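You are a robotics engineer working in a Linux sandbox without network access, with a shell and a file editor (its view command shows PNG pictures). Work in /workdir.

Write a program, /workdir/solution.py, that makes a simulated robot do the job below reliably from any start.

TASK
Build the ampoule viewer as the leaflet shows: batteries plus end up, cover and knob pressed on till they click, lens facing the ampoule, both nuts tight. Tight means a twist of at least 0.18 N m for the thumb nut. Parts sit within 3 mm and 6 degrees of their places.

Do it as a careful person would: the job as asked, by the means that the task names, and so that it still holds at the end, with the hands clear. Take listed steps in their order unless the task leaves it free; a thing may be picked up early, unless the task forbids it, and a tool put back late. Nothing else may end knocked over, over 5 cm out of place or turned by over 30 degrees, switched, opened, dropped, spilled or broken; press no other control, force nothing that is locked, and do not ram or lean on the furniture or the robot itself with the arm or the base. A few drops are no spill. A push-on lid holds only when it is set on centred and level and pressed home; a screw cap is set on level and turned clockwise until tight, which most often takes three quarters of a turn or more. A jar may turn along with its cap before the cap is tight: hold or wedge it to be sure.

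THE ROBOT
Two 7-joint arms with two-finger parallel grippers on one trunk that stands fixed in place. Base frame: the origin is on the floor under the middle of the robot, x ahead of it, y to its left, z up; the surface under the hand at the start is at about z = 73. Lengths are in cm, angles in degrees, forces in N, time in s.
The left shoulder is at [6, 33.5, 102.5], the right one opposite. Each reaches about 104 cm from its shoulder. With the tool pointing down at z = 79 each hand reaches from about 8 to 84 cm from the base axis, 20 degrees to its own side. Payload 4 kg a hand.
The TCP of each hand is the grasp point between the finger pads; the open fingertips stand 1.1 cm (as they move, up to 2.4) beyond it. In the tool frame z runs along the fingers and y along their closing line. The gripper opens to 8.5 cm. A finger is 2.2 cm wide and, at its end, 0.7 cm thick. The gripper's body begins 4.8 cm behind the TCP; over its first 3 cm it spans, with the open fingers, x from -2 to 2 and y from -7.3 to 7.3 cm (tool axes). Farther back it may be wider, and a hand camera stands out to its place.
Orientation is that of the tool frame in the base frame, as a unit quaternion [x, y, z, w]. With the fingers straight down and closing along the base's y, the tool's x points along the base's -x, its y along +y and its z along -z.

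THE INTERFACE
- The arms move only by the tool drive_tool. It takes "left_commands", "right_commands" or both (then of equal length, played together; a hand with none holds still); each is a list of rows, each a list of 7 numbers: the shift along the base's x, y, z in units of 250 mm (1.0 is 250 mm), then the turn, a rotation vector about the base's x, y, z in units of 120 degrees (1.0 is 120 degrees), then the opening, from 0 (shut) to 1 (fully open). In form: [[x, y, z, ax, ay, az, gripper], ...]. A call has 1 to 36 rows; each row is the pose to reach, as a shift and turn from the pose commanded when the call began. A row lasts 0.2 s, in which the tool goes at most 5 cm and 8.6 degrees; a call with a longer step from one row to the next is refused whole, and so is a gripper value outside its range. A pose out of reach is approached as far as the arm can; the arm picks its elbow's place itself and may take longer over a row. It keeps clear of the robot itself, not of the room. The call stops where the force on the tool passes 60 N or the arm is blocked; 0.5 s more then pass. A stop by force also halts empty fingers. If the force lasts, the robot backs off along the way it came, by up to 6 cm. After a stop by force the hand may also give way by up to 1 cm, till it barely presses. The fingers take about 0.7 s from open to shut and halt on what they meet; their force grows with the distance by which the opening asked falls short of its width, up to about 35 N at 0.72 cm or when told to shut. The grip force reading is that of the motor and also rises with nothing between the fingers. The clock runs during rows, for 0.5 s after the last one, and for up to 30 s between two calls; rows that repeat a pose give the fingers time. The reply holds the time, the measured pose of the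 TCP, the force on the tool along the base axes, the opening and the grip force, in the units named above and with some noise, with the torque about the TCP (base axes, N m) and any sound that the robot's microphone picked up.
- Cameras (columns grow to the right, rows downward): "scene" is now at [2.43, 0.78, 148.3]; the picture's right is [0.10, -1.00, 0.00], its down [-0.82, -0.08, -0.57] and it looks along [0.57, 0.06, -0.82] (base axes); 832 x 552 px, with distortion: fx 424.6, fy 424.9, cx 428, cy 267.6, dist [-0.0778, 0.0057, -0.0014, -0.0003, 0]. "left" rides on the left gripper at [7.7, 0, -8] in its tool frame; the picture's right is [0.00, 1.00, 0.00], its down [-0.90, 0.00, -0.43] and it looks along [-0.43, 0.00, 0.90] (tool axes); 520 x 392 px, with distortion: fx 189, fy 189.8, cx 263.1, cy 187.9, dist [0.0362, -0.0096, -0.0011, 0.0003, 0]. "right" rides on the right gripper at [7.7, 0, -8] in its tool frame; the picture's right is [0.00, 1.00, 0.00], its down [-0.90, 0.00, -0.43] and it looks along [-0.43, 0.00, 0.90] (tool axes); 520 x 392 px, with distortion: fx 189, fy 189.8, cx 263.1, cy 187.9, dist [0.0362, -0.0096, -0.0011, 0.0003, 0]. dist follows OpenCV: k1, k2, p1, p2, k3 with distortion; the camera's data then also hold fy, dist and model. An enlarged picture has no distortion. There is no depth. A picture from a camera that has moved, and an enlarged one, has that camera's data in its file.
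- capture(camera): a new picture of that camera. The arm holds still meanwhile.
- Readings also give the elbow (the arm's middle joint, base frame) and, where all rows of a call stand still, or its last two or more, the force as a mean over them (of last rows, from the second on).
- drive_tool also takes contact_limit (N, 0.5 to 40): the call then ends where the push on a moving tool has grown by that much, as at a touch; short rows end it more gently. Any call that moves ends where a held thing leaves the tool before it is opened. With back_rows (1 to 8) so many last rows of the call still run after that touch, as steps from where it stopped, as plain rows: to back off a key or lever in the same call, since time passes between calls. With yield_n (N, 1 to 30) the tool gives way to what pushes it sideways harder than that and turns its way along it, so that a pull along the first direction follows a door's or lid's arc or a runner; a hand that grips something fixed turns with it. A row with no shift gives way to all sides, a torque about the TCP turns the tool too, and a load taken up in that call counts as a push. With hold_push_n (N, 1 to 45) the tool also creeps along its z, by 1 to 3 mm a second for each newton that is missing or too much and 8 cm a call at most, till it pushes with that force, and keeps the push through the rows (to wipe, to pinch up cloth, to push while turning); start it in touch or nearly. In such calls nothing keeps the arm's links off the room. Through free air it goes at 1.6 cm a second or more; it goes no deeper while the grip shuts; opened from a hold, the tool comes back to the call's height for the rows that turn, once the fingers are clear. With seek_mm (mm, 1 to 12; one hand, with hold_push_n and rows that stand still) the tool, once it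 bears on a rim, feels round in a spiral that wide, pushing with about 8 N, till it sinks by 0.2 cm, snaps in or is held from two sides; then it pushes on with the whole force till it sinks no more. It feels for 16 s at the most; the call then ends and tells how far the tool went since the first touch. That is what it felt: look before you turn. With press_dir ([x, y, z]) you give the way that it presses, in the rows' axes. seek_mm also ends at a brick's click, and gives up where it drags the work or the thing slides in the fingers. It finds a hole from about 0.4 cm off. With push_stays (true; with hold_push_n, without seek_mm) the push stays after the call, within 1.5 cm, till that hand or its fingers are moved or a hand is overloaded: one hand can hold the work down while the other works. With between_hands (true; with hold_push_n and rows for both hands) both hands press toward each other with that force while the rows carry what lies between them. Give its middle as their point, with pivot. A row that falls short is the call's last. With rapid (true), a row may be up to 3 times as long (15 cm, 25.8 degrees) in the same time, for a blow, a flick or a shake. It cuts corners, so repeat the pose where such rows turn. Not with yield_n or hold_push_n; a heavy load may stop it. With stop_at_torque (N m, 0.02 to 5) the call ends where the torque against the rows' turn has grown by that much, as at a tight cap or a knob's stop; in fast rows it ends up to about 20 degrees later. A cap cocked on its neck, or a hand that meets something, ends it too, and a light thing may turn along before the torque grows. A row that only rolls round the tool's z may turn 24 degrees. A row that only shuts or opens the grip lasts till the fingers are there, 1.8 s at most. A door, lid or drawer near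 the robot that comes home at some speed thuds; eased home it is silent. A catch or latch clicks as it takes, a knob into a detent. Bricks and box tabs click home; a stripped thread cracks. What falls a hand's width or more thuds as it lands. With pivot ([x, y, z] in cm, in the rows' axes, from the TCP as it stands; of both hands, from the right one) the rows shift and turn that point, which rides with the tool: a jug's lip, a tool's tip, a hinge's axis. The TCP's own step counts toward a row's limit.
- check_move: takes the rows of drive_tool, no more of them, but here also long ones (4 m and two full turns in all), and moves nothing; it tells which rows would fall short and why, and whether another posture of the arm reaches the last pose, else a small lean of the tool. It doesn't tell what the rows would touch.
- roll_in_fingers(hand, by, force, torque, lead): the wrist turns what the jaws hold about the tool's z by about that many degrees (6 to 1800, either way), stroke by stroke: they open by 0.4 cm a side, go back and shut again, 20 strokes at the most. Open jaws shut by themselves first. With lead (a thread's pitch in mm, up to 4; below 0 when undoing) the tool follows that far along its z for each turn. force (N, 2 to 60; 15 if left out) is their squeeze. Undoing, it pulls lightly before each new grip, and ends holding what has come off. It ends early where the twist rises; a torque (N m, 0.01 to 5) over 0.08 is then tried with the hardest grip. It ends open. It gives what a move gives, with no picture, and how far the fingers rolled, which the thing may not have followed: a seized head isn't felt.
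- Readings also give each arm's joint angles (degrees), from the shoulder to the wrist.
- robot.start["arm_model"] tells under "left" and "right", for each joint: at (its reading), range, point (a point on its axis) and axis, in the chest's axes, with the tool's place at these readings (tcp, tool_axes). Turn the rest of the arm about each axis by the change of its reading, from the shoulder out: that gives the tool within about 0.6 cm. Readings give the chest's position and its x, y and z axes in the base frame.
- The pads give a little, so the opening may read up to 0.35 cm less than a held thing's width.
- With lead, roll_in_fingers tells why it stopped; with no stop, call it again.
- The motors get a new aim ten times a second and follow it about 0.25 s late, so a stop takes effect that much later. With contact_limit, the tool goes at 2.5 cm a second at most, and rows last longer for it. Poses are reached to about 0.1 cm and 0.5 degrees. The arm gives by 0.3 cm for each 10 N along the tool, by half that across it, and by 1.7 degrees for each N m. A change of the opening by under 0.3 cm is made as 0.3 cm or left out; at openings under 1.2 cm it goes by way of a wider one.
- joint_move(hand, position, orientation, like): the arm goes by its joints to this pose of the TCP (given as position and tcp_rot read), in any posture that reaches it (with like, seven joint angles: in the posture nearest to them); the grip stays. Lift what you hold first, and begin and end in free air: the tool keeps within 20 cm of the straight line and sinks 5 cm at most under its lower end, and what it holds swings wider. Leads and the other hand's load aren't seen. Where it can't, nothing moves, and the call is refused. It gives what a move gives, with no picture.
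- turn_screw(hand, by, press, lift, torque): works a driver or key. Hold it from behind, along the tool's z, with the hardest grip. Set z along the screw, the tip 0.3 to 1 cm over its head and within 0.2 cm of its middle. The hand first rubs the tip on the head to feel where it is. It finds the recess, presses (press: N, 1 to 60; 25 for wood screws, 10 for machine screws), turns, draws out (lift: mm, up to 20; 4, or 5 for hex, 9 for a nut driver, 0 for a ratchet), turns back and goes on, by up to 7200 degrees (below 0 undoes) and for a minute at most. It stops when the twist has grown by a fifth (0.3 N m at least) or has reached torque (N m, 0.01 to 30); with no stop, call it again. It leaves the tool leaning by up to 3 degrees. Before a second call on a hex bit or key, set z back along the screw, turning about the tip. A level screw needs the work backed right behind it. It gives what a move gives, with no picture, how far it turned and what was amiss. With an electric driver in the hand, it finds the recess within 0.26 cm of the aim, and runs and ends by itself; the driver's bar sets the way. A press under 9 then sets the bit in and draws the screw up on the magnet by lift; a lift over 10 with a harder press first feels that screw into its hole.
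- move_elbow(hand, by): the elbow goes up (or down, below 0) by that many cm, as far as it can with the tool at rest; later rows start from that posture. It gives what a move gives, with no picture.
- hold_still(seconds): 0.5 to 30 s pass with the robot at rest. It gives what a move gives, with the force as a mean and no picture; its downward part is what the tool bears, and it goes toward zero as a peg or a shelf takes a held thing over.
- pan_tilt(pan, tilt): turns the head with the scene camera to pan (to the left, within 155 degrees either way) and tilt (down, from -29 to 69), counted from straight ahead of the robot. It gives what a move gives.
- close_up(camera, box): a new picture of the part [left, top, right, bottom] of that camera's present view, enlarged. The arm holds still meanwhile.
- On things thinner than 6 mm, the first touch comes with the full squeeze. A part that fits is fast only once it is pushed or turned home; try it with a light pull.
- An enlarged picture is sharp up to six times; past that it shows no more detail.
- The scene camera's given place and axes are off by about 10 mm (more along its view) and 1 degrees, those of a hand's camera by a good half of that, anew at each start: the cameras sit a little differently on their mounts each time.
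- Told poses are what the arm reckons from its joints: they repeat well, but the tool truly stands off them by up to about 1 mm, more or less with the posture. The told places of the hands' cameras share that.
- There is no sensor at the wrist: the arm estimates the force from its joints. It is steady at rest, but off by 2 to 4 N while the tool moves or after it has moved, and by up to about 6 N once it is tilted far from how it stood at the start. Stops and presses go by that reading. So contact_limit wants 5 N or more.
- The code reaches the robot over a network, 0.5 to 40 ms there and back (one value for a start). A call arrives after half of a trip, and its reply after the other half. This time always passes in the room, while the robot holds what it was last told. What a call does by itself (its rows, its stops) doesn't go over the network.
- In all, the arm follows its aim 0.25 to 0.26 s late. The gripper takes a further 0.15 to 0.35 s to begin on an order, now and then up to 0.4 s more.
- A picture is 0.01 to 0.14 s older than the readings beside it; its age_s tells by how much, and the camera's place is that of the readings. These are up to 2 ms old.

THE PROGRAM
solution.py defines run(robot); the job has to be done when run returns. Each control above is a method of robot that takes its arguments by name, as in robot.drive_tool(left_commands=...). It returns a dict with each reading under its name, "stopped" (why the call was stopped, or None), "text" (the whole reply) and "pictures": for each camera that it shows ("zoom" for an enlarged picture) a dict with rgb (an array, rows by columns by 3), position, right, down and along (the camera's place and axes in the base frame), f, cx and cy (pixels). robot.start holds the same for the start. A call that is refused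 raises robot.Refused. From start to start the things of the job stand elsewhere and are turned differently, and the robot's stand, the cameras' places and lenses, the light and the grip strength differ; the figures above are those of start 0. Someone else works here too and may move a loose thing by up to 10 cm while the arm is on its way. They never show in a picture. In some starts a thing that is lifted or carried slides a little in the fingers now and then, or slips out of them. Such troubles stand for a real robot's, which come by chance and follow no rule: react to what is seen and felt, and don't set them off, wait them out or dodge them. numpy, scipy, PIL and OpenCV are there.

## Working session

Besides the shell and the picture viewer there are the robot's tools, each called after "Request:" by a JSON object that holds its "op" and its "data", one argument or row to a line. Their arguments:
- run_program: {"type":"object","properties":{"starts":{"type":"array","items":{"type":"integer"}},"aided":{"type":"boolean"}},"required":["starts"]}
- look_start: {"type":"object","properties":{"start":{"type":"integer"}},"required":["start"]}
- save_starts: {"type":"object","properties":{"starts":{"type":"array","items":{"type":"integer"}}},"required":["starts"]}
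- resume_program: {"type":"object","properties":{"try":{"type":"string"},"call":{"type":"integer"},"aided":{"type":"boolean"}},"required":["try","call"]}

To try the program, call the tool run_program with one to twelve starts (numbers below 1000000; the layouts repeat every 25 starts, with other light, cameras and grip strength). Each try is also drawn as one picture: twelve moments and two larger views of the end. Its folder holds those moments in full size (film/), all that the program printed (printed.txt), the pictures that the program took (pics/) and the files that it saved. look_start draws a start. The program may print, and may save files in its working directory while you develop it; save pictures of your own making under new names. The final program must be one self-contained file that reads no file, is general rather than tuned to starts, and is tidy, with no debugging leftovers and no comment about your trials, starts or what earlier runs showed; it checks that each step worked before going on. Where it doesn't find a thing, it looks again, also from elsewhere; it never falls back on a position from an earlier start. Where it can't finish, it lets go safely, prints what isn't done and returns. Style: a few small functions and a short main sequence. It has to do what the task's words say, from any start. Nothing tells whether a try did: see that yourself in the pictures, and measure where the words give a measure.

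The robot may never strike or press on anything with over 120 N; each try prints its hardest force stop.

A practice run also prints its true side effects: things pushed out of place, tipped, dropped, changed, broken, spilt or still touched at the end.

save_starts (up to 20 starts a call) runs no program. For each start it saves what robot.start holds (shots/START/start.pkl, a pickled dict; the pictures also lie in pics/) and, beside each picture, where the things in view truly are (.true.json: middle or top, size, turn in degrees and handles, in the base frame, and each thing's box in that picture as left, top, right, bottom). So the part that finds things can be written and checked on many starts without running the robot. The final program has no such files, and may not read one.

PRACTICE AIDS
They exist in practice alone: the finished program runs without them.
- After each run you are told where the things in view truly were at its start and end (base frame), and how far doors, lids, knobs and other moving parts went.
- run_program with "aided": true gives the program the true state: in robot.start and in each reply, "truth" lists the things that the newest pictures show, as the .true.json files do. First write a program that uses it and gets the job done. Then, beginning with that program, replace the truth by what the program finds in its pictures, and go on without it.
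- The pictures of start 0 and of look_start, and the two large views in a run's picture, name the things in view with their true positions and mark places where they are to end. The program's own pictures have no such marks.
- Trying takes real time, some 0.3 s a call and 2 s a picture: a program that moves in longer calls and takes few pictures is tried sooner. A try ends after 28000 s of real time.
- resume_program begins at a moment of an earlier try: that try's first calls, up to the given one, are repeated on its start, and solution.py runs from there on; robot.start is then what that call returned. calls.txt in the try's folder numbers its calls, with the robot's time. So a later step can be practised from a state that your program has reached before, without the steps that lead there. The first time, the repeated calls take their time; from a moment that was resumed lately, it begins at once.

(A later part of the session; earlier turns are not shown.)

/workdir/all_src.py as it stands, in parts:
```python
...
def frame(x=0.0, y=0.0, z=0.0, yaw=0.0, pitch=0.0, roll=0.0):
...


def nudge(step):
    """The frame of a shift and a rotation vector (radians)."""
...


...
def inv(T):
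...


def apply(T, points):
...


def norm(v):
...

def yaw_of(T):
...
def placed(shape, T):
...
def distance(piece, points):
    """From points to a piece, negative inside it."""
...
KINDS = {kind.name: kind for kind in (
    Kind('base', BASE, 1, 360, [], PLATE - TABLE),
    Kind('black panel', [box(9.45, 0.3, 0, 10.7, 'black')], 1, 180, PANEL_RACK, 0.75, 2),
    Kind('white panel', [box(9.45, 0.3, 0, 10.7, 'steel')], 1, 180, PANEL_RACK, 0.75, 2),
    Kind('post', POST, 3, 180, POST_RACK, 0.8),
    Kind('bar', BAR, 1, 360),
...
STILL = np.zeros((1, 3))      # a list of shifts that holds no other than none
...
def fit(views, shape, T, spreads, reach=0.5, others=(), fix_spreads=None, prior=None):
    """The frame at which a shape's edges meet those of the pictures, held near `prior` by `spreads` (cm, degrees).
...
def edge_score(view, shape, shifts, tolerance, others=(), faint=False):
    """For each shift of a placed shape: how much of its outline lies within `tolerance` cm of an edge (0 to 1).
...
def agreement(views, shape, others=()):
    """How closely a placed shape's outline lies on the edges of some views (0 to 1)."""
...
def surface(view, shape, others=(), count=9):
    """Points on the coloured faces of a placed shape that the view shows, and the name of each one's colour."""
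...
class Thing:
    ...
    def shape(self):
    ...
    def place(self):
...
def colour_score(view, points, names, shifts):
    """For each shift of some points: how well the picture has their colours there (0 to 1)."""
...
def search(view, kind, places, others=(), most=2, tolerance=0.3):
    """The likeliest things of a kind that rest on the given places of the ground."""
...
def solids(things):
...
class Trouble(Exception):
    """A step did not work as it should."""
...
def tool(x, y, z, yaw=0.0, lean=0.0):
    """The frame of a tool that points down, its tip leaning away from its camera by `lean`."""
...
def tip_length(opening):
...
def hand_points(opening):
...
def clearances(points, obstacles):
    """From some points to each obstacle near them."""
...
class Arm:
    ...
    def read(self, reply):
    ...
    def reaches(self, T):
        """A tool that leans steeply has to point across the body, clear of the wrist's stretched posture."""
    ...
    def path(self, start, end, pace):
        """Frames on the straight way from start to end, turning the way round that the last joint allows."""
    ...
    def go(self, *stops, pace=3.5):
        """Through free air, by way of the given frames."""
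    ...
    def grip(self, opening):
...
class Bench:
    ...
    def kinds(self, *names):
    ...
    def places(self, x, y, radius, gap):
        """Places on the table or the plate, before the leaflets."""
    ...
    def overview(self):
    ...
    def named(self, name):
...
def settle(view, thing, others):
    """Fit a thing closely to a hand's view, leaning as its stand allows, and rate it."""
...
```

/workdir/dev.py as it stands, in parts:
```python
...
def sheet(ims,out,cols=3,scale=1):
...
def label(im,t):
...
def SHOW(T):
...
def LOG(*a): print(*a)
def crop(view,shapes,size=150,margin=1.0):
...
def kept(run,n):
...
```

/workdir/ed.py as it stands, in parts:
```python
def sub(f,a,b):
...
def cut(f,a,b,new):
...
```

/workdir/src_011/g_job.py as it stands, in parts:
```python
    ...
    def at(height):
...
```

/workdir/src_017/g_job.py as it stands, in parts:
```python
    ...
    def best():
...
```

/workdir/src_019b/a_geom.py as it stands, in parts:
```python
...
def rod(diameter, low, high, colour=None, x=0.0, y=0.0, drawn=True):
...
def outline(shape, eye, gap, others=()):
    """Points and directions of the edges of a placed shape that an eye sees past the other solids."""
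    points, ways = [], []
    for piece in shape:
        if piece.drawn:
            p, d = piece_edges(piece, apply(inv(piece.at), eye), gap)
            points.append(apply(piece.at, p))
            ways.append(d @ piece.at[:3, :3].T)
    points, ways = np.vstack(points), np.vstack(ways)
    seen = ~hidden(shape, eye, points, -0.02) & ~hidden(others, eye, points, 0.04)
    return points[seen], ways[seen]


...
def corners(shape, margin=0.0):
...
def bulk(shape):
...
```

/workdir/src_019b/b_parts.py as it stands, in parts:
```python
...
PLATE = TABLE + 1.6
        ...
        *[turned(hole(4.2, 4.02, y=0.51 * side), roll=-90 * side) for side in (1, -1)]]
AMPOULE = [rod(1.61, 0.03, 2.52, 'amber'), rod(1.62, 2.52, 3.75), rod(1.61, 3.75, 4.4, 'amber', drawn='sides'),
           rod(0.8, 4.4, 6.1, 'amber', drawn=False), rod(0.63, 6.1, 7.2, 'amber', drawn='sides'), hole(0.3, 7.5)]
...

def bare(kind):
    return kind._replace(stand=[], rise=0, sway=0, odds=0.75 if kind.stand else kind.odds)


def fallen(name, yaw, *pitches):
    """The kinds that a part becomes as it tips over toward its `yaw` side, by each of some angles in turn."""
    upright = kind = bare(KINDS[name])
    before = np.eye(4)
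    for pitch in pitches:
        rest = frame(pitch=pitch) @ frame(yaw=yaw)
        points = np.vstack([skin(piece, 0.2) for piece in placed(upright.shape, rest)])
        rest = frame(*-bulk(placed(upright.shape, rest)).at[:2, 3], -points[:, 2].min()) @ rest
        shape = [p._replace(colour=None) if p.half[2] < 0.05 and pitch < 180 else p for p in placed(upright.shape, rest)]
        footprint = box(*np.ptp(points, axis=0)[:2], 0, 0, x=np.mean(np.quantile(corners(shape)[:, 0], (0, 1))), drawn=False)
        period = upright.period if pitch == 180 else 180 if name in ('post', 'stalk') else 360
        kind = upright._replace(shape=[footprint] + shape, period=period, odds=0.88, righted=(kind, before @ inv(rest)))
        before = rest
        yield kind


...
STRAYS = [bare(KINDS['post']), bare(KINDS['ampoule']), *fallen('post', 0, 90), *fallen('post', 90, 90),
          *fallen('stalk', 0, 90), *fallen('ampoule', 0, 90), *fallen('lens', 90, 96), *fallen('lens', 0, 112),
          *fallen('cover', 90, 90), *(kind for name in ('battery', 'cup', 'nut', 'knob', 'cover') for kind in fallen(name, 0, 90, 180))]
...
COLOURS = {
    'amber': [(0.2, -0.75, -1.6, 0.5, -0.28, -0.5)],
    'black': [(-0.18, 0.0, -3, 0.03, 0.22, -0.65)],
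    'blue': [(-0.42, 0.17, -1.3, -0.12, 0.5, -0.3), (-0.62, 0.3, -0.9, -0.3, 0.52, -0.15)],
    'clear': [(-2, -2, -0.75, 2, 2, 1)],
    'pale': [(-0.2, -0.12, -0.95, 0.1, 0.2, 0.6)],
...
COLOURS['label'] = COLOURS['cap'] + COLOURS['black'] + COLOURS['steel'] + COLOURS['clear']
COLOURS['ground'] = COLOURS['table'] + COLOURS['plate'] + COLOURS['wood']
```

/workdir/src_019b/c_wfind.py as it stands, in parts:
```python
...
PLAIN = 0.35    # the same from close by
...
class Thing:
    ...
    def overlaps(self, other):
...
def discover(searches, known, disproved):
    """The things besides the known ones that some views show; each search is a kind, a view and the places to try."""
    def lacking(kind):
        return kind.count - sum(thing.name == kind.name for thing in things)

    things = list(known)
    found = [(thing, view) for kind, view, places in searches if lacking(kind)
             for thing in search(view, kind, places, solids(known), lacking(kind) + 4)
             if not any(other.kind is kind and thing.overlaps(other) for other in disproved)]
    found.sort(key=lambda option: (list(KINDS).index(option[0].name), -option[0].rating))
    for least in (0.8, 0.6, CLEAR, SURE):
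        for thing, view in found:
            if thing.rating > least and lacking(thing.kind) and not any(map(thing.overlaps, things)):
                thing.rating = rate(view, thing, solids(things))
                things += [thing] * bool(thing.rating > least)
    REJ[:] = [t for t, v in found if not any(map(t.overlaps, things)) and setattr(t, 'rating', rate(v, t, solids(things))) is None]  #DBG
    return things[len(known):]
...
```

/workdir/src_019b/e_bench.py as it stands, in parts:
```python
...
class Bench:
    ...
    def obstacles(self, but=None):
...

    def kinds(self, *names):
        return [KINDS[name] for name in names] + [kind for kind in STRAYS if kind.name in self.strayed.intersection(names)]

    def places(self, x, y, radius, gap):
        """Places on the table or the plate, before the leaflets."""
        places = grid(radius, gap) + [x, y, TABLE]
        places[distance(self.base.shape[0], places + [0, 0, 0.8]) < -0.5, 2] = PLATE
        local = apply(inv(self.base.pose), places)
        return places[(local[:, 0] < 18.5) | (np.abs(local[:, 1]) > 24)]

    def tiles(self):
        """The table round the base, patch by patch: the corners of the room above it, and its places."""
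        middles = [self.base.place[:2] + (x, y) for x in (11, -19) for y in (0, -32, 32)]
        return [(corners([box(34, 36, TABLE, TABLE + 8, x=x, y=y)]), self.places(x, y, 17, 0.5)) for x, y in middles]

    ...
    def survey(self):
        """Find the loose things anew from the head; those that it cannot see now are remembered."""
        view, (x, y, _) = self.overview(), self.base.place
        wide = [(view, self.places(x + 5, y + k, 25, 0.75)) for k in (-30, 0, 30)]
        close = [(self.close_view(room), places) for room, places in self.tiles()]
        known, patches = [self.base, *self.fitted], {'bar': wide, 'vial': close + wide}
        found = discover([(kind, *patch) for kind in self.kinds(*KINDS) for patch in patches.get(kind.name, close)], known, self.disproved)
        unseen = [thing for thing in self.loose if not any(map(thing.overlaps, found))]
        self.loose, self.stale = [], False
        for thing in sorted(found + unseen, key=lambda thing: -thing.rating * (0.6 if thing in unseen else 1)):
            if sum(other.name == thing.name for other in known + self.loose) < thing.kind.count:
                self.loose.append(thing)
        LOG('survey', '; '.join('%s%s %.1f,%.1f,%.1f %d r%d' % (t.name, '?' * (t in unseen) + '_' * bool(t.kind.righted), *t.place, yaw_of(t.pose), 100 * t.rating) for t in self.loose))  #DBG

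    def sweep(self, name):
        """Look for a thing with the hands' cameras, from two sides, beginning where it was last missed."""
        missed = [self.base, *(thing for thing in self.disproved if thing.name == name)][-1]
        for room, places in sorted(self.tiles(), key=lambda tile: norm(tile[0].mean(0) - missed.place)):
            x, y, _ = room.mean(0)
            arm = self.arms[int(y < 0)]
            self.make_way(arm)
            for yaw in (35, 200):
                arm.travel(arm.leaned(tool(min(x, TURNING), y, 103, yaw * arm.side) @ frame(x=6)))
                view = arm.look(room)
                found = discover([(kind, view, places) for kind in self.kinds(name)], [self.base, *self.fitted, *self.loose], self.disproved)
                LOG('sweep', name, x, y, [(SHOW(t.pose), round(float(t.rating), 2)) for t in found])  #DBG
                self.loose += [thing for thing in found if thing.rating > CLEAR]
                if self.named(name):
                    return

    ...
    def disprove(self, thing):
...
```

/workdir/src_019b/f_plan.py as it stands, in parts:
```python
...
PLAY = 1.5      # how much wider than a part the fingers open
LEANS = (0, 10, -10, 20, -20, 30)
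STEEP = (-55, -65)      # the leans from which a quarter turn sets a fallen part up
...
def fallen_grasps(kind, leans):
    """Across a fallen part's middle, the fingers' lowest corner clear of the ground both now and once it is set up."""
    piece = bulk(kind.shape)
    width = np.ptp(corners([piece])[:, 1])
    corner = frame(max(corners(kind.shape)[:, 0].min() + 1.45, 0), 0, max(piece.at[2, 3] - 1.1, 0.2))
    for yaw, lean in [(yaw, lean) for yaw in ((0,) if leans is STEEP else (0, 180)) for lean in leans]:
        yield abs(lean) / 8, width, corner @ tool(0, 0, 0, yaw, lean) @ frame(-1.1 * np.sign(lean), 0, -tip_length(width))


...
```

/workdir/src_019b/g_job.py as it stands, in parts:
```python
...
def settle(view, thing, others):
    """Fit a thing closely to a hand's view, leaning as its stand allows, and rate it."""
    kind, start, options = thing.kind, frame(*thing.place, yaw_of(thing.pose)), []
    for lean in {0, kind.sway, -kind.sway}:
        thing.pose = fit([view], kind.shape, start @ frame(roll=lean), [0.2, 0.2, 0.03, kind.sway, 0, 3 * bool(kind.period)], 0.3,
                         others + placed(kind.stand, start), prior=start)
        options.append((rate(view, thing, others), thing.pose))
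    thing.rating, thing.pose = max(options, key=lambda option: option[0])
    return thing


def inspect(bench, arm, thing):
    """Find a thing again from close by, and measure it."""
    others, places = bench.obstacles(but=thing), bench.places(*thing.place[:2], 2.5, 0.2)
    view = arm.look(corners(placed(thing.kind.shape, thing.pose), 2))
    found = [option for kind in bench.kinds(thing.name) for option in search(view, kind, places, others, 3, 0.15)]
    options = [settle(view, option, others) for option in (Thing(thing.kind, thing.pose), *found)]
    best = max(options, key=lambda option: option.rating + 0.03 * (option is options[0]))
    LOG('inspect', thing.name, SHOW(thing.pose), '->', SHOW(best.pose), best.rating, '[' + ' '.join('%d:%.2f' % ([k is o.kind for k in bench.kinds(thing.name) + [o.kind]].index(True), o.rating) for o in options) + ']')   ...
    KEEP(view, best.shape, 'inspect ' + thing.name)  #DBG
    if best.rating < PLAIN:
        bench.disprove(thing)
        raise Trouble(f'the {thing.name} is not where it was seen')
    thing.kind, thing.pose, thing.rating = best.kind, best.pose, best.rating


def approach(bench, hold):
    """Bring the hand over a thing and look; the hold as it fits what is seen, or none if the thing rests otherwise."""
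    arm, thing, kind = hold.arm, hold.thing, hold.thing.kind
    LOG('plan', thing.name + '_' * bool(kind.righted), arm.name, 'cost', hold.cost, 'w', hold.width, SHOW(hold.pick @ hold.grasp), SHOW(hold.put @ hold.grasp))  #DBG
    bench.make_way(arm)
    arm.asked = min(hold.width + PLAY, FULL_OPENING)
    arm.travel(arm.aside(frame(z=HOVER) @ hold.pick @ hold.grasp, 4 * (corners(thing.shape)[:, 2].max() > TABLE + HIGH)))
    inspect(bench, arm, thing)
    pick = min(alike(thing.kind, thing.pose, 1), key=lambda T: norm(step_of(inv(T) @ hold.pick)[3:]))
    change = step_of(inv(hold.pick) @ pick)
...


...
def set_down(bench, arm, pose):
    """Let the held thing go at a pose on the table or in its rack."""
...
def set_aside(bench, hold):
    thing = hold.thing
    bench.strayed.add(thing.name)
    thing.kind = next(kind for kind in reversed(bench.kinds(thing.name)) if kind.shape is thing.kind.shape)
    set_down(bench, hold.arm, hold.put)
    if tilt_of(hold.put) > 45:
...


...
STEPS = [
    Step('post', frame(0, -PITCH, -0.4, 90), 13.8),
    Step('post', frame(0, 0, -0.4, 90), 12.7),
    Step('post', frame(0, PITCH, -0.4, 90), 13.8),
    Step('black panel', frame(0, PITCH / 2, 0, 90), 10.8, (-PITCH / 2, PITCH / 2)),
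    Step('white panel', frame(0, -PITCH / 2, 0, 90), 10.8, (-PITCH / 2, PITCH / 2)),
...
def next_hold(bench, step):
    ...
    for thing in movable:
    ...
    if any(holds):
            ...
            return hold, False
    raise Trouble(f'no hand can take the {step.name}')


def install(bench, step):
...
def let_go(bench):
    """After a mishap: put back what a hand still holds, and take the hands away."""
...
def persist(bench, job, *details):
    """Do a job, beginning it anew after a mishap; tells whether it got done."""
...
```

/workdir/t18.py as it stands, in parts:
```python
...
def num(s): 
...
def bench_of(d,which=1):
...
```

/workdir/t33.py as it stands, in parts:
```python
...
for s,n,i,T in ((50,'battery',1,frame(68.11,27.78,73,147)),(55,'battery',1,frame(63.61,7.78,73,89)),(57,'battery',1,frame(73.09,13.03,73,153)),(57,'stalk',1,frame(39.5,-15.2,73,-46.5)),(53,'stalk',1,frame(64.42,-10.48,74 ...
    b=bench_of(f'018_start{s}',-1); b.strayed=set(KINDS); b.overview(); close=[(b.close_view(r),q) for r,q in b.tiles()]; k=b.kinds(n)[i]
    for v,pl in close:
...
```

```bash
cd /workdir && cat > t35.py <<'EOF'
import glob,re,os
for f in sorted(glob.glob('runs/*/log.txt')):
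    L=open(f).read().split('\n'); g=None; inj=False; first=None; n=0; slid=0
    for i,l in enumerate(L):
        m=re.search(r' t (\d+\.\d) \[([^\]]*)\]',l)
        if m: t=float(m.group(1)); pos=m.group(2)
        if 'gripped' in l: g=(l.split()[2],t,pos); inj=False; n+=1
        if 'INJECT' in l: inj=True
        if 'left the tool' in l and not inj and g: print(f.split('/')[1],g[0],'after %.1f s'%(t-g[1]),'from',g[2],'at',pos,'cl' if 'contact_limit' in l else '',re.findall(r'heard: \w+',l),'carry',n)
EOF
python3 t35.py; for r in 016 017 019 020 021; do for f in runs/${r}_*/log.txt; do echo -n "$(echo $f | cut -d/ -f2 | sed 's/_start/:/') $(grep SLID $f | grep -v ' J' | awk '{print $3}' | sort -u | wc -l)  "; done; done
```

```text
013_start4 battery after 1.3 s from 56.43, 20.89, 78.87 at 56.49, 20.91, 81.96  [] carry 7
016_start27 post after 1.5 s from 36.03, 38.12, 84.76 at 36.11, 38.08, 87.77  [] carry 1
016_start27 post after 1.6 s from 36.15, 38.13, 84.85 at 36.18, 38.13, 87.86  [] carry 2
016_start27 post after 1.5 s from 41.35, 28.19, 84.78 at 41.31, 28.22, 87.78  [] carry 4
016_start30 nut after 8.6 s from 72.24, -22.65, 75.81 at 37.02, 2.49, 77.86  [] carry 15
017_start26 cover after 4.1 s from 33.32, 0.82, 75.84 at 45.12, 8.26, 93.79  ['heard: thud'] carry 9
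017_start26 nut after 3.1 s from 77.0, -25.27, 75.95 at 77.06, -25.29, 91.56  [] carry 16
017_start28 post after 5.2 s from 57.08, 17.4, 85.0 at 61.99, -10.09, 102.31  ['heard: thud'] carry 2
017_start28 post after 15.6 s from 53.83, 28.05, 85.26 at 63.31, -13.52, 94.79 cl ['heard: thud'] carry 3
017_start33 white after 14.0 s from 65.52, 0.06, 84.27 at 58.77, 2.03, 91.37 cl [] carry 5
017_start33 cover after 3.2 s from 38.29, -14.34, 75.85 at 38.23, -14.34, 93.22  ['heard: thud'] carry 10
017_start34 battery after 1.5 s from 44.53, 48.98, 78.87 at 44.53, 48.96, 81.84  [] carry 6
019_start59 stalk after 1.5 s from 46.19, -0.35, 77.47 at 46.17, -0.33, 80.51  [] carry 10
021_start76 nut after 3.9 s from 64.68, -13.16, 75.86 at 64.68, -13.18, 93.01  ['heard: thud'] carry 18
021_start78 post after 2.7 s from 57.1, 17.36, 85.07 at 57.06, 17.46, 93.73  [] carry 2
021_start78 nut after 1.5 s from 41.69, -2.47, 75.77 at 41.73, -2.44, 78.75  [] carry 23
016:25 0  016:27 2  016:28 2  016:30 2  016:31 1  016:32 0  017:26 0  017:27 2  017:28 1  017:29 0  017:30 2  017:32 1  017:33 1  017:34 1  017:35 1  017:36 1  019:50 0  019:52 0  019:53 0  019:58 0  019:59 2  019:61 1  020:79 0  020:82 1  020:84 0  020:86 0  021:75 0  021:76 2  021:78 4  021:80 1  
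```

```bash
cd /workdir && cat > t36.py <<'EOF'
from t18 import *
import dev; dev.LOG=lambda *a:None
ims=[]
for r,n,name,T in (('021_start78',517,'nut',frame(45.1,-3.9,73)),('021_start78',500,'nut',frame(41.7,-2.6,73)),('021_start80',243,'knob',frame(52.44,-16.87,73)),('021_start75',431,'ampoule',frame(48.61,-13.15,73))):
    b=bench_of(r); b.strayed=set(KINDS); v,_=kept(r,n); others=solids([b.base]); places=b.places(*T[:2,3],2.5,.2)
    for k in b.kinds(name):
        F=[settle(v,o,others) for o in search(v,k,places,others,3,.15)]
        if not F: continue
        t=max(F,key=lambda t:t.rating); sh=t.shape
        print(r,name,'%.2f'%t.rating,SHOW(t.pose),'col %.2f'%colour_score(v,*surface(v,sh,others,6),STILL)[0],'edge %.2f'%edge_score(v,sh,STILL,.06,others,True)[0],'agree %.2f'%agreement([v],sh,others))
        ims.append(label(crop(v,[sh],260,.4),'%s %.2f'%(name,t.rating)))
sheet(ims,'m1.png',6)
EOF
OMP_NUM_THREADS=1 python3 t36.py
```

```text
021_start78 nut 0.78 (44.96 -4.02 72.98 | 0.0 0.0 -0.0) col 1.00 edge 0.78 agree 0.71
021_start78 nut 0.49 (44.98 -4.02 72.99 | -125.9 0.0 0.0) col 1.00 edge 0.56 agree 0.45
021_start78 nut 0.57 (45.06 -3.86 73.01 | 0.0 0.0 -0.0) col 1.00 edge 0.65 agree 0.66
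021_start78 nut 0.87 (41.71 -2.60 73.01 | 0.0 0.0 -0.0) col 1.00 edge 0.87 agree 0.86
021_start78 nut 0.52 (41.74 -2.56 73.00 | -116.6 -0.0 -0.0) col 1.00 edge 0.59 agree 0.44
021_start78 nut 0.45 (41.81 -2.47 73.08 | 0.0 -0.0 0.0) col 1.00 edge 0.51 agree 0.40
021_start80 knob 0.91 (52.43 -16.87 73.00 | 0.0 0.0 -0.0) col 0.98 edge 0.92 agree 0.90
021_start80 knob 0.52 (52.43 -16.92 73.00 | 65.4 -0.0 -0.0) col 1.00 edge 0.59 agree 0.43
021_start80 knob 0.81 (52.46 -16.82 73.01 | 0.0 0.0 -0.0) col 0.98 edge 0.93 agree 0.88
021_start75 ampoule 0.19 (48.47 -13.22 73.39 | 0.0 -0.0 0.0) col 0.36 edge 0.66 agree 0.74
021_start75 ampoule 0.34 (48.61 -13.15 72.99 | 0.0 -0.0 0.0) col 0.72 edge 0.62 agree 0.77
021_start75 ampoule 0.16 (49.84 -12.37 73.00 | 33.4 -0.0 -0.0) col 0.49 edge 0.39 agree 0.41
```

View /workdir/m1.png

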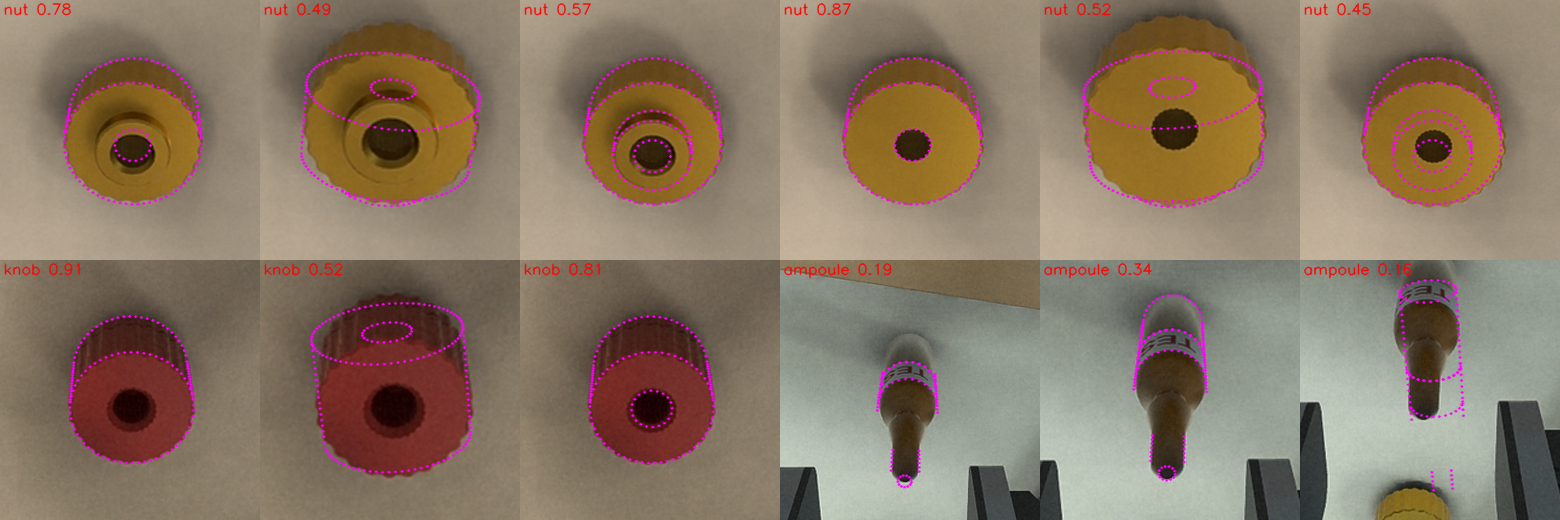

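```bash
cd /workdir && cat > e1.py <<'EOF'
from ed import *
sub('a_geom.py',"""    points, ways = [], []
    for piece in shape:
        if piece.drawn:""","""    points, ways = [np.zeros((0, 3))], [np.zeros((0, 3))]
    for piece in shape:
        if piece.drawn:""")
sub('b_parts.py',"AMPOULE = [rod(1.61, 0.03, 2.52, 'amber'),","AMPOULE = [rod(1.61, 0.03, 2.52, 'clear'),")
sub('f_plan.py','''    """Across a fallen part's middle, the fingers' lowest corner clear of the ground both now and once it is set up."""
    piece = bulk(kind.shape)
    width = np.ptp(corners([piece])[:, 1])
    corner = frame(max(corners(kind.shape)[:, 0].min() + 1.45, 0), 0, max(piece.at[2, 3] - 1.1, 0.2))
    for yaw, lean in [(yaw, lean) for yaw in ((0,) if leans is STEEP else (0, 180)) for lean in leans]:
        yield abs(lean) / 8, width, corner @ tool(0, 0, 0, yaw, lean) @ frame(-1.1 * np.sign(lean), 0, -tip_length(width))
''','''    """Across a fallen part, the fingers' lowest corner clear of the ground both now and once it is set up.
    A short one may also be held end to end while it only changes its place."""
    piece, footprint = bulk(kind.shape), kind.shape[0]
    across = max(corners(kind.shape)[:, 0].min() + 1.45, 0), np.ptp(corners([piece])[:, 1])
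    ends = footprint.at[0, 3], 2 * footprint.half[0]
    sides = [(0, *across), (180, *across), (90, *ends), (270, *ends)]
    for yaw, x, width in sides[:1 if leans is STEEP else 4 if ends[1] < 5.5 and kind.period else 2]:
        for lean in leans:
            corner = frame(x, 0, max(piece.at[2, 3] - 1.1, 0.2)) @ tool(0, 0, 0, yaw, lean)
            yield abs(lean) / 8 + yaw % 180 / 30, width, corner @ frame(-1.1 * np.sign(lean), 0, -tip_length(width))
''')
sub('f_plan.py',"LEANS = (0, 10, -10, 20, -20, 30)","LEANS = (0, 10, -10, 20, -20, 30, -30)")
EOF
python3 e1.py; cat > t37.py <<'EOF'
"""rating and outline length of every kind in kept inspect views"""
from t18 import *
def one(r):
    import dev; dev.LOG=lambda *a:None; dev.KEEP=lambda *a:None
    log=open(f'runs/{r}/log.txt').read(); b=bench_of(r); b.strayed=set(KINDS); out=[]
    for m in re.finditer(r'\[(\d+)\] inspect (\w+) \(.*?\) -> \((.*?)\) (\S+)',log):
        n,name,T=int(m.group(1)),m.group(2),num(m.group(3))
        if len(b.kinds(name))<2 or float(m.group(4))<.3 or name=='post': continue
        v,_=kept(r,n); others=solids([b.base]); places=b.places(*T[:2,3],2.5,.2); R=[]
        for k in b.kinds(name):
            F=[settle(v,o,others) for o in search(v,k,places,others,3,.15)]
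            t=max(F,key=lambda t:t.rating,default=None)
            R.append((t.rating/k.odds,len(outline(t.shape,v.eye,.1,others+v.blockers)[0])/10) if t else (0,0))
        out.append((name,r,n,np.array(R)))
    return out
if __name__=='__main__':
    D=[os.path.basename(d) for d in sorted(glob.glob('runs/02[01]*'))]+['019_start50','019_start58']
    with mp.Pool(2) as p: A=sum(p.map(one,D),[])
    pickle.dump(A,open('/tmp/t37.pkl','wb'))
    for name,r,n,R in sorted(A,key=lambda a:a[0]):
        if name in('nut','knob','cover','cup','ampoule'): print(name,r[-2:],n,' '.join('%.2f*%.0f'%tuple(x) for x in R),end=' | ')
EOF
export OMP_NUM_THREADS=1; time timeout 570 python3 t37.py
```

```text
ampoule 79 264 0.51*17 0.54*22 0.29*24 | ampoule 82 268 0.53*17 0.40*23 0.34*24 | ampoule 84 268 0.48*17 0.35*23 0.31*24 | ampoule 86 256 0.46*17 0.42*23 0.32*24 | ampoule 75 406 0.52*17 0.57*23 0.33*24 | ampoule 75 431 0.20*17 0.53*23 0.25*24 | ampoule 76 336 0.52*17 0.54*23 0.33*24 | ampoule 78 373 0.50*17 0.54*22 0.32*24 | ampoule 80 797 0.49*17 0.53*23 0.30*24 | ampoule 80 824 0.10*17 0.28*23 0.43*24 | ampoule 80 844 0.09*16 0.47*22 0.73*20 | ampoule 80 861 0.31*17 0.67*23 0.15*24 | ampoule 50 274 0.54*17 0.59*23 0.30*24 | ampoule 58 253 0.52*17 0.39*22 0.33*24 | cover 79 206 0.93*32 0.41*31 0.61*31 0.56*52 | cover 82 198 0.94*32 0.35*31 0.38*31 0.59*52 | cover 84 209 0.99*32 0.53*31 0.40*31 0.60*52 | cover 86 197 1.00*32 0.54*31 0.60*31 0.58*52 | cover 75 304 0.88*32 0.38*31 0.42*31 0.55*52 | cover 76 273 0.99*32 0.44*31 0.67*31 0.59*52 | cover 78 263 0.93*32 0.51*31 0.46*31 0.60*52 | cover 78 288 0.45*32 0.40*31 0.22*58 0.23*52 | cover 78 290 0.41*32 0.42*31 0.38*31 0.20*53 | cover 80 646 0.95*32 0.44*31 0.40*31 0.61*52 | cover 50 214 0.89*32 0.49*31 0.41*31 0.57*52 | cover 58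 196 0.90*32 0.43*31 0.33*31 0.60*52 | cup 79 246 0.75*26 0.45*22 0.76*22 | cup 82 250 0.76*26 0.38*15 0.78*22 | cup 84 249 0.86*26 0.42*15 0.83*22 | cup 86 237 0.71*26 0.39*22 0.70*22 | cup 75 387 0.86*26 0.41*15 0.84*22 | cup 76 316 0.78*25 0.35*15 0.75*21 | cup 78 329 0.81*26 0.39*15 0.80*22 | cup 78 354 0.82*26 0.42*15 0.77*22 | cup 80 779 0.84*26 0.54*26 0.81*22 | cup 50 255 0.84*26 0.44*15 0.82*22 | cup 58 235 0.78*26 0.41*15 0.80*22 | knob 79 185 0.89*13 0.58*13 0.74*15 | knob 82 177 0.85*13 0.55*13 0.71*15 | knob 84 175 0.87*13 0.62*13 0.73*15 | knob 84 189 0.89*13 0.73*13 0.76*15 | knob 86 178 0.83*13 0.59*13 0.71*15 | knob 75 258 0.90*13 0.60*13 0.75*15 | knob 75 283 0.77*13 0.59*13 0.64*15 | knob 76 224 0.86*13 0.66*13 0.71*15 | knob 76 250 0.87*13 0.67*13 0.73*15 | knob 78 243 0.88*13 0.54*13 0.73*15 | knob 80 218 0.91*13 0.72*13 0.77*15 | knob 80 243 0.91*13 0.59*15 0.92*15 | knob 80 377 0.91*13 0.59*13 0.92*15 | knob 80 512 0.93*13 0.61*13 0.93*15 | knob 50 193 0.87*13 0.61*13 0.73*15 | knob 58 175 0.85*13 0.65*13 0.72*15 | nut 79 322 0.83*16 0.59*18 0.50*23 | nut 79 345 0.82*16 0.63*17 0.49*23 | nut 82 326 0.85*16 0.60*17 0.51*23 | nut 82 349 0.85*16 0.59*17 0.50*23 | nut 84 326 0.85*16 0.63*17 0.51*23 | nut 84 351 0.87*16 0.38*19 0.51*23 | nut 86 318 0.86*16 0.62*17 0.52*23 | nut 86 340 0.80*16 0.62*17 0.47*23 | nut 76 440 0.87*16 0.41*19 0.50*23 | nut 76 461 0.80*16 0.56*17 0.45*23 | nut 76 495 0.78*16 0.55*17 0.67*23 | nut 76 514 0.79*16 0.62*17 0.66*23 | nut 78 484 0.76*16 0.38*22 0.52*23 | nut 78 500 0.87*16 0.59*17 0.51*23 | nut 78 517 0.78*16 0.56*17 0.65*23 | nut 80 922 0.85*16 0.45*17 0.41*23 | nut 80 955 0.83*16 0.59*17 0.51*23 | nut 80 974 0.85*16 0.60*18 0.49*23 | nut 50 335 0.88*16 0.55*16 0.50*23 | nut 50 351 0.86*16 0.57*18 0.50*23 | nut 50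 375 0.83*16 0.47*17 0.47*23 | nut 50 394 0.86*16 0.59*17 0.51*23 | nut 58 317 0.85*16 0.58*18 0.52*23 | nut 58 335 0.83*16 0.54*18 0.48*23 | nut 58 360 0.83*16 0.54*18 0.52*23 | 
real	1m51.362s
user	3m20.114s
sys	0m2.021s
```

```bash
cd /workdir && cat > e1.py <<'EOF'
from ed import *
sub('b_parts.py','''def bare(kind):''','''# Upside down these parts show the same outline and a few faint edges more, so less is asked of them.
UPTURNED_ODDS = {'knob': 1.08, 'nut': 1.33, 'cover': 1.3}


def bare(kind):''')
sub('b_parts.py','''        kind = upright._replace(shape=[footprint] + shape, period=period, odds=0.88, righted=(kind, before @ inv(rest)))
''','''        odds = UPTURNED_ODDS.get(name, 0.88) if pitch == 180 else 0.88
        kind = upright._replace(shape=[footprint] + shape, period=period, odds=odds, righted=(kind, before @ inv(rest)))
''')
sub('e_bench.py','''    def tiles(self):''','''    def tops(self, places):
        """The places, and above them those on the low, flat things on which a fallen part may lie."""
        flats = [p for p in self.obstacles() if not p.round and p.half[:2].min() > 1.5 and corners([p])[:, 2].max() < PLATE + 1]
        raised = [(places * [1, 1, 0] + [0, 0, p.at[2, 3] + p.half[2]], p) for p in flats if p.colour != 'plate']
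        return np.vstack([places, *(points[distance(piece, points) < 0.1] for points, piece in raised)])

    def tiles(self):''')
sub('g_job.py','''    raise Trouble(f'no hand can take the {step.name}')
''','''    bench.disprove(min((thing for thing in bench.loose if norm(thing.place - things[0].place) < 8), key=lambda thing: thing.rating))
    raise Trouble(f'no hand can take the {step.name}')
''')
import re
s=open('src/f_plan.py').read(); t=open('src/g_job.py').read()
print('inspect in', 'def inspect' in s, 'def inspect' in t)
EOF
python3 e1.py; grep -n "^# ------" src/*.py
```

```text
inspect in False True
src/a_geom.py:11:# ---------------------------------------------------------------- frames (4 x 4, cm, degrees)
src/a_geom.py:51:# ---------------------------------------------------------------- shapes
src/b_parts.py:3:# ---------------------------------------------------------------- the things of the job
src/c_view.py:3:# ---------------------------------------------------------------- pictures and fitting
src/c_wfind.py:3:# ---------------------------------------------------------------- finding things
src/d_arm.py:3:# ---------------------------------------------------------------- the arms
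src/e_bench.py:3:# ---------------------------------------------------------------- the bench and what is known of it
src/f_plan.py:3:# ---------------------------------------------------------------- choosing a hold
src/g_job.py:3:# ---------------------------------------------------------------- taking a part
src/g_job.py:100:# ---------------------------------------------------------------- setting it down
src/g_job.py:174:# ---------------------------------------------------------------- the job
```

```bash
cd /workdir && cat > e1.py <<'EOF'
from ed import *
cut('e_bench.py','    def tops(self, places):','    def tiles(self):','''    def searches(self, names, view, places):
        """Each way in which the named things may rest, with a view and the places to try. A part that has strayed
        may also lie on a low, flat thing."""
        flats = [p for p in self.obstacles() if not p.round and p.half[:2].min() > 1.5 and p.at[2, 3] + p.half[2] < PLATE + 1]
        tops = [(places * [1, 1, 0] + [0, 0, p.at[2, 3] + p.half[2]], p) for p in flats if p.colour != 'plate']
        raised = np.vstack([places, *(points[distance(piece, points) < 0.1] for points, piece in tops)])
        kinds = [KINDS[name] for name in names] + [kind for kind in STRAYS if kind.name in self.strayed.intersection(names)]
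        return [(kind, view, raised if kind.name in self.strayed and not kind.stand else places) for kind in kinds]

''')
cut('e_bench.py','    def kinds(self, *names):','    def places(','')
sub('e_bench.py','''        known, patches = [self.base, *self.fitted], {'bar': wide, 'vial': close + wide}
        found = discover([(kind, *patch) for kind in self.kinds(*KINDS) for patch in patches.get(kind.name, close)], known, self.disproved)
''','''        known, patches = [self.base, *self.fitted], {'bar': wide, 'vial': close + wide}
        found = discover([job for name in KINDS for patch in patches.get(name, close) for job in self.searches(name, *patch)],
                         known, self.disproved)
''')
sub('e_bench.py',"discover([(kind, view, places) for kind in self.kinds(name)], [self.base","discover(self.searches(name, view, places), [self.base")
sub('e_bench.py','''    def searches(self, names, view, places):
        """Each way in which the named things may rest, with a view and the places to try. A part that has strayed
        may also lie on a low, flat thing."""
''','''    def searches(self, name, view, places):
        """Each way in which a thing may rest, with a view and the places to try. A part that has strayed may also
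        lie on a low, flat thing."""
        if name not in self.strayed:
            return [(view, KINDS[name], places)]
''')
sub('e_bench.py','''        kinds = [KINDS[name] for name in names] + [kind for kind in STRAYS if kind.name in self.strayed.intersection(names)]
        return [(kind, view, raised if kind.name in self.strayed and not kind.stand else places) for kind in kinds]
''','''        return [(view, kind, places if kind.stand else raised) for kind in [KINDS[name], *STRAYS] if kind.name == name]
''')
sub('c_wfind.py',"for kind, view, places in searches if","for view, kind, places in searches if")
sub('c_wfind.py',"each search is a kind, a view and the places to try","each search is a view, a kind and the places to try")
sub('g_job.py',"found = [option for kind in bench.kinds(thing.name) for option in search(view, kind, places, others, 3, 0.15)]",
 "found = [option for job in bench.searches(thing.name, view, places) for option in search(*job, others, 3, 0.15)]")
sub('g_job.py',"([k is o.kind for k in bench.kinds(thing.name) + [o.kind]].index(True), o.rating)","([k.shape is o.kind.shape for k in [KINDS[thing.name]] + [s for s in STRAYS if s.name == thing.name]].index(True), o.rating)")
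sub('g_job.py',"    if best.rating < PLAIN:","    if best.rating < PLAIN * best.kind.odds:")
sub('g_job.py',"    thing.kind = next(kind for kind in reversed(bench.kinds(thing.name)) if kind.shape is thing.kind.shape)\n","    thing.kind = bare(thing.kind)\n")
sub('g_job.py','''    kind, start, options = thing.kind, frame(*thing.place, yaw_of(thing.pose)), []
    for lean in {0, kind.sway, -kind.sway}:
        thing.pose = fit([view], kind.shape, start @ frame(roll=lean), [0.2, 0.2, 0.03, kind.sway, 0, 3 * bool(kind.period)], 0.3,
                         others + placed(kind.stand, start), prior=start)
''','''    kind, start, options = thing.kind, frame(*thing.place, yaw_of(thing.pose)), []
    propped = bool(kind.righted and kind.period and kind.shape[0].half[0] > 2)
    spreads = [0.2, 0.2, 0.03 + 0.1 * propped, kind.sway, 2 * propped, 3 * bool(kind.period)]
    for lean in {0, kind.sway, -kind.sway}:
        thing.pose = fit([view], kind.shape, start @ frame(roll=lean), spreads, 0.3, others + placed(kind.stand, start), prior=start)
''')
sub('g_job.py','leaning as its stand allows, and rate it."""','leaning as its stand allows or, fallen, with one end propped up; and rate it."""')
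sub('b_parts.py',"COLOURS['ground'] = COLOURS['table'] + COLOURS['plate'] + COLOURS['wood']","COLOURS['ground'] = COLOURS['table'] + COLOURS['plate'] + COLOURS['wood'] + COLOURS['teal']")
EOF
python3 e1.py; grep -n "kinds(\|\.kind is\|kind is " src/*.py | cut -c1-200; sed -n '/^def bare/,/^def fallen/p' src/b_parts.py
```

```text
src/c_wfind.py:117:             if not any(other.kind is kind and thing.overlaps(other) for other in disproved)]
src/g_job.py:45:    return hold._replace(pick=pick) if thing.kind is kind and norm(change[:3]) < 0.9 and norm(change[3:]) < 0.35 else None
def bare(kind):
    return kind._replace(stand=[], rise=0, sway=0, odds=0.75 if kind.stand else kind.odds)


def fallen(name, yaw, *pitches):
```

```bash
cd /workdir && cat > e1.py <<'EOF'
from ed import *
sub('c_wfind.py',"other.kind is kind and thing.overlaps(other)","other.kind.shape is kind.shape and thing.overlaps(other)")
sub('g_job.py',"    arm, thing, kind = hold.arm, hold.thing, hold.thing.kind\n","    arm, thing, shape = hold.arm, hold.thing, hold.thing.kind.shape\n")
sub('g_job.py',"thing.name + '_' * bool(kind.righted)","thing.name + '_' * bool(thing.kind.righted)")
sub('g_job.py',"if thing.kind is kind and norm","if thing.kind.shape is shape and norm")
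EOF
python3 e1.py; cat > x3.py <<'EOF'


_state = {}
def fit_in(bench, hold, step):
    arm, thing = hold.arm, hold.thing
    if _state['drop']:
        _state['drop'] = False
        for other in bench.named(thing.name):
            if other is not thing:
                bench.loose.remove(other); bench.fitted.append(other)
        h = _rng.uniform(2, 13) + 9 * (thing.name == 'post')
        T = frame(z=h) @ arm.pose
        axis = _rng.normal(size=2); axis /= norm(axis)
        U = frame(*T[:3, 3]) @ nudge(np.r_[0, 0, 0, axis * np.radians(_rng.uniform(5, 30)), 0]) @ frame(*-T[:3, 3]) @ T
        arm.go(T)
        if h > 6 and arm.reaches(U) and clearances(apply(U, hand_points(hold.width + 1.5)), bench.obstacles()).min() > 1:
            arm.go(U)
        LOG('INJECT drop', thing.name, SHOW(arm.pose @ arm.held))
        arm.grip(arm.opening + 1.5)
    else:
        near = min((t for t in _state['truth'] if thing.name in t['name'] and (thing.name, t['name']) not in (('lens', 'lens stalk'), ('battery', 'battery cover'))),
                   key=lambda t: norm(np.subtract(t['centre'][:2], thing.place[:2])), default=None)
        LOG('== RESULT', thing.name, near and (near['centre'], near.get('tilt')), 'GOOD' if near and near.get('tilt', 0) < 5 else 'BAD')
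        set_down(bench, arm, thing.pose)
_take = take
def take(bench, hold):
    _state['truth'] = bench.robot.truth
    _take(bench, hold)


def run(robot):
    global _rng
    seed = int(robot.start['left_position'][0] * 100 + robot.start['right_position'][0] * 10 + robot.start['pictures']['scene']['position'][0] * 1000)
    _rng = np.random.default_rng(seed)
    bench = Bench(robot)
    persist(bench, Bench.find_base) and persist(bench, Bench.calibrate)
    for k in (5, 7, 8, 9, 10, 11, 12, 14, 2):
        step = STEPS[k]
        _state['drop'] = True
        for _ in range(6):
            try:
                install(bench, step)
                break
            except (Trouble, robot.Refused) as trouble:
                LOG('TROUBLE', trouble)
                if isinstance(trouble, Slip):
                    bench.strayed = {trouble.name}
                let_go(bench)
                bench.overview()
                LOG('TRUTH', [(t['name'], t['centre'], t.get('tilt'), t['yaw']) for t in robot.truth if step.name in t['name']])
        else:
            LOG('== RESULT', step.name, 'FAILED')
            bench.loose = [t for t in bench.loose if t.name != step.name or t.rating > .6]
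        bench.fitted += bench.named(step.name)
        bench.loose = [t for t in bench.loose if t.name != step.name]
        bench.strayed, bench.stale = set(), False
    let_go(bench)
    bench.overview()
EOF
python3 build.py x3.py; export OMP_NUM_THREADS=1; sed -i 's/b.kinds(name)/KK(name)/g; s/b.kinds(n)/KK(n)/g' t29.py t33.py t36.py t37.py; echo 'def KK(name): return [KINDS[name]]+[k for k in STRAYS if k.name==name]' >> dev.py; time python3 t18.py 020_start79 020_start82
```

```text
020_start79 27s vials 8 | ampoule r48
020_start82 29s vials 8 | FALSE(57,-38) ampoule r46; miss ampoule(58,-38)
real	0m30.016s
user	0m56.149s
sys	0m0.867s
```

Request:
{"op": "run_program", "data": {
  "starts": [100,102],
  "aided": true
}}

```text
start 100: the program ran to its end; ended at 1995 s after 805 calls; force stops 0; side effects: av lamp is still touched; picture: runs/022_start100/film.png
truly, at the start (base frame, cm): grooved post middle [50.3, 37.9, 79.4], turned -92.0 degrees; grooved post middle [50.1, 32.3, 79.4], turned -92.0 degrees; grooved post middle [49.9, 26.7, 79.4], turned -92.0 degrees; black panel middle [69.9, 16.2, 79.1], turned -87.0 degrees; white panel middle [70.6, 3.0, 79.1], turned -87.0 degrees; lamp bar middle [70.5, 44.1, 73.8], turned 19.0 degrees; battery middle [65.9, 29.1, 75.5], turned 66.0 degrees; battery middle [35.6, 32.1, 75.5], turned -1.0 degrees; spinner cup middle [38.1, 3.2, 74.4], turned 62.0 degrees; lens stalk middle [61.6, -25.2, 75.0], turned 159.0 degrees; magnifying lens middle [53.9, 9.3, 77.9], turned -17.0 degrees; test ampoule middle [46.3, -21.1, 77.1], turned -69.0 degrees; thumb nut middle [56.6, -9.3, 73.7], turned -14.0 degrees; thumb nut middle [75.7, -7.7, 73.7], turned 14.0 degrees; battery cover middle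 [61.5, -19.0, 74.4], turned -102.0 degrees; dimmer knob middle [67.5, -24.7, 73.9], turned -51.0 degrees
truly, at the end (base frame, cm): grooved post middle [50.3, 37.9, 79.4], turned -92.0 degrees; grooved post middle [50.1, 32.3, 79.4], turned -92.0 degrees; grooved post middle [38.9, 29.3, 74.0], turned 126.0 degrees; black panel middle [69.9, 16.2, 79.1], turned -87.0 degrees; white panel middle [70.6, 3.0, 79.1], turned -87.0 degrees; lamp bar middle [27.9, -17.4, 74.3], turned 1.0 degrees; battery middle [26.8, 2.5, 75.5], turned 9.0 degrees; battery middle [35.6, 32.1, 75.5], turned -1.0 degrees; spinner cup middle [29.4, 22.7, 74.6], turned 1.0 degrees; lens stalk middle [27.3, 23.0, 73.6], turned 176.0 degrees; magnifying lens middle [36.4, 13.6, 76.3], turned 1.0 degrees; test ampoule middle [46.4, -21.1, 77.1], turned -57.0 degrees; thumb nut middle [56.7, -9.3, 73.7], turned -13.0 degrees; thumb nut middle [75.7, -7.7, 73.7], turned 14.0 degrees; battery cover middle [61.5, -18.9, 74.4], turned -104.0 degrees; dimmer knob middle [67.9, -24.9, 73.9], turned -58.0 degrees

start 102: the program ran to its end; ended at 2444 s after 874 calls; force stops 0; side effects: none; picture: runs/022_start102/film.png
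truly, at the start (base frame, cm): grooved post middle [36.1, 38.1, 79.4], turned -62.0 degrees; grooved post middle [38.7, 33.1, 79.4], turned -62.0 degrees; grooved post middle [41.4, 28.2, 79.4], turned -62.0 degrees; black panel middle [67.2, 16.0, 79.1], turned -94.0 degrees; white panel middle [66.2, 2.8, 79.1], turned -94.0 degrees; lamp bar middle [73.7, 40.8, 73.8], turned -87.0 degrees; battery middle [74.3, 18.8, 75.5], turned 130.0 degrees; battery middle [52.3, 29.6, 75.5], turned 106.0 degrees; spinner cup middle [74.5, 13.0, 74.4], turned 112.0 degrees; lens stalk middle [56.0, -8.6, 75.0], turned 78.0 degrees; magnifying lens middle [75.0, 1.2, 76.3], turned -91.0 degrees; test ampoule middle [53.8, -26.6, 77.1], turned -81.0 degrees; thumb nut middle [35.4, 9.8, 73.7], turned -71.0 degrees; thumb nut middle [32.0, -6.8, 73.7], turned -22.0 degrees; battery cover middle [70.6, -15.5, 74.4], turned -38.0 degrees; dimmer knob middle [45.1, -23.3, 73.9], turned -150.0 degrees
truly, at the end (base frame, cm): grooved post middle [42.8, 33.6, 74.2], turned 179.0 degrees; grooved post middle [38.7, 33.1, 79.4], turned -59.0 degrees; grooved post middle [41.4, 28.2, 79.4], turned -62.0 degrees; black panel middle [67.2, 16.0, 79.1], turned -94.0 degrees; white panel middle [66.2, 2.8, 79.1], turned -94.0 degrees; lamp bar middle [73.7, 40.8, 73.8], turned -87.0 degrees; battery middle [74.3, 18.8, 75.5], turned 130.0 degrees; battery middle [26.6, 2.7, 75.5], turned -133.0 degrees; spinner cup middle [74.1, 12.6, 74.4], turned 107.0 degrees; lens stalk middle [54.3, -8.3, 75.0], turned 58.0 degrees; magnifying lens middle [75.4, 0.8, 73.8], turned -121.0 degrees; test ampoule middle [26.8, -17.5, 76.7], turned -36.0 degrees; thumb nut middle [35.4, 9.9, 73.7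], turned -93.0 degrees; thumb nut middle [32.0, -6.8, 73.7], turned -22.0 degrees; battery cover middle [70.6, -15.5, 74.4], turned -41.0 degrees; dimmer knob middle [30.7, 22.7, 73.9], turned 143.0 degrees
```

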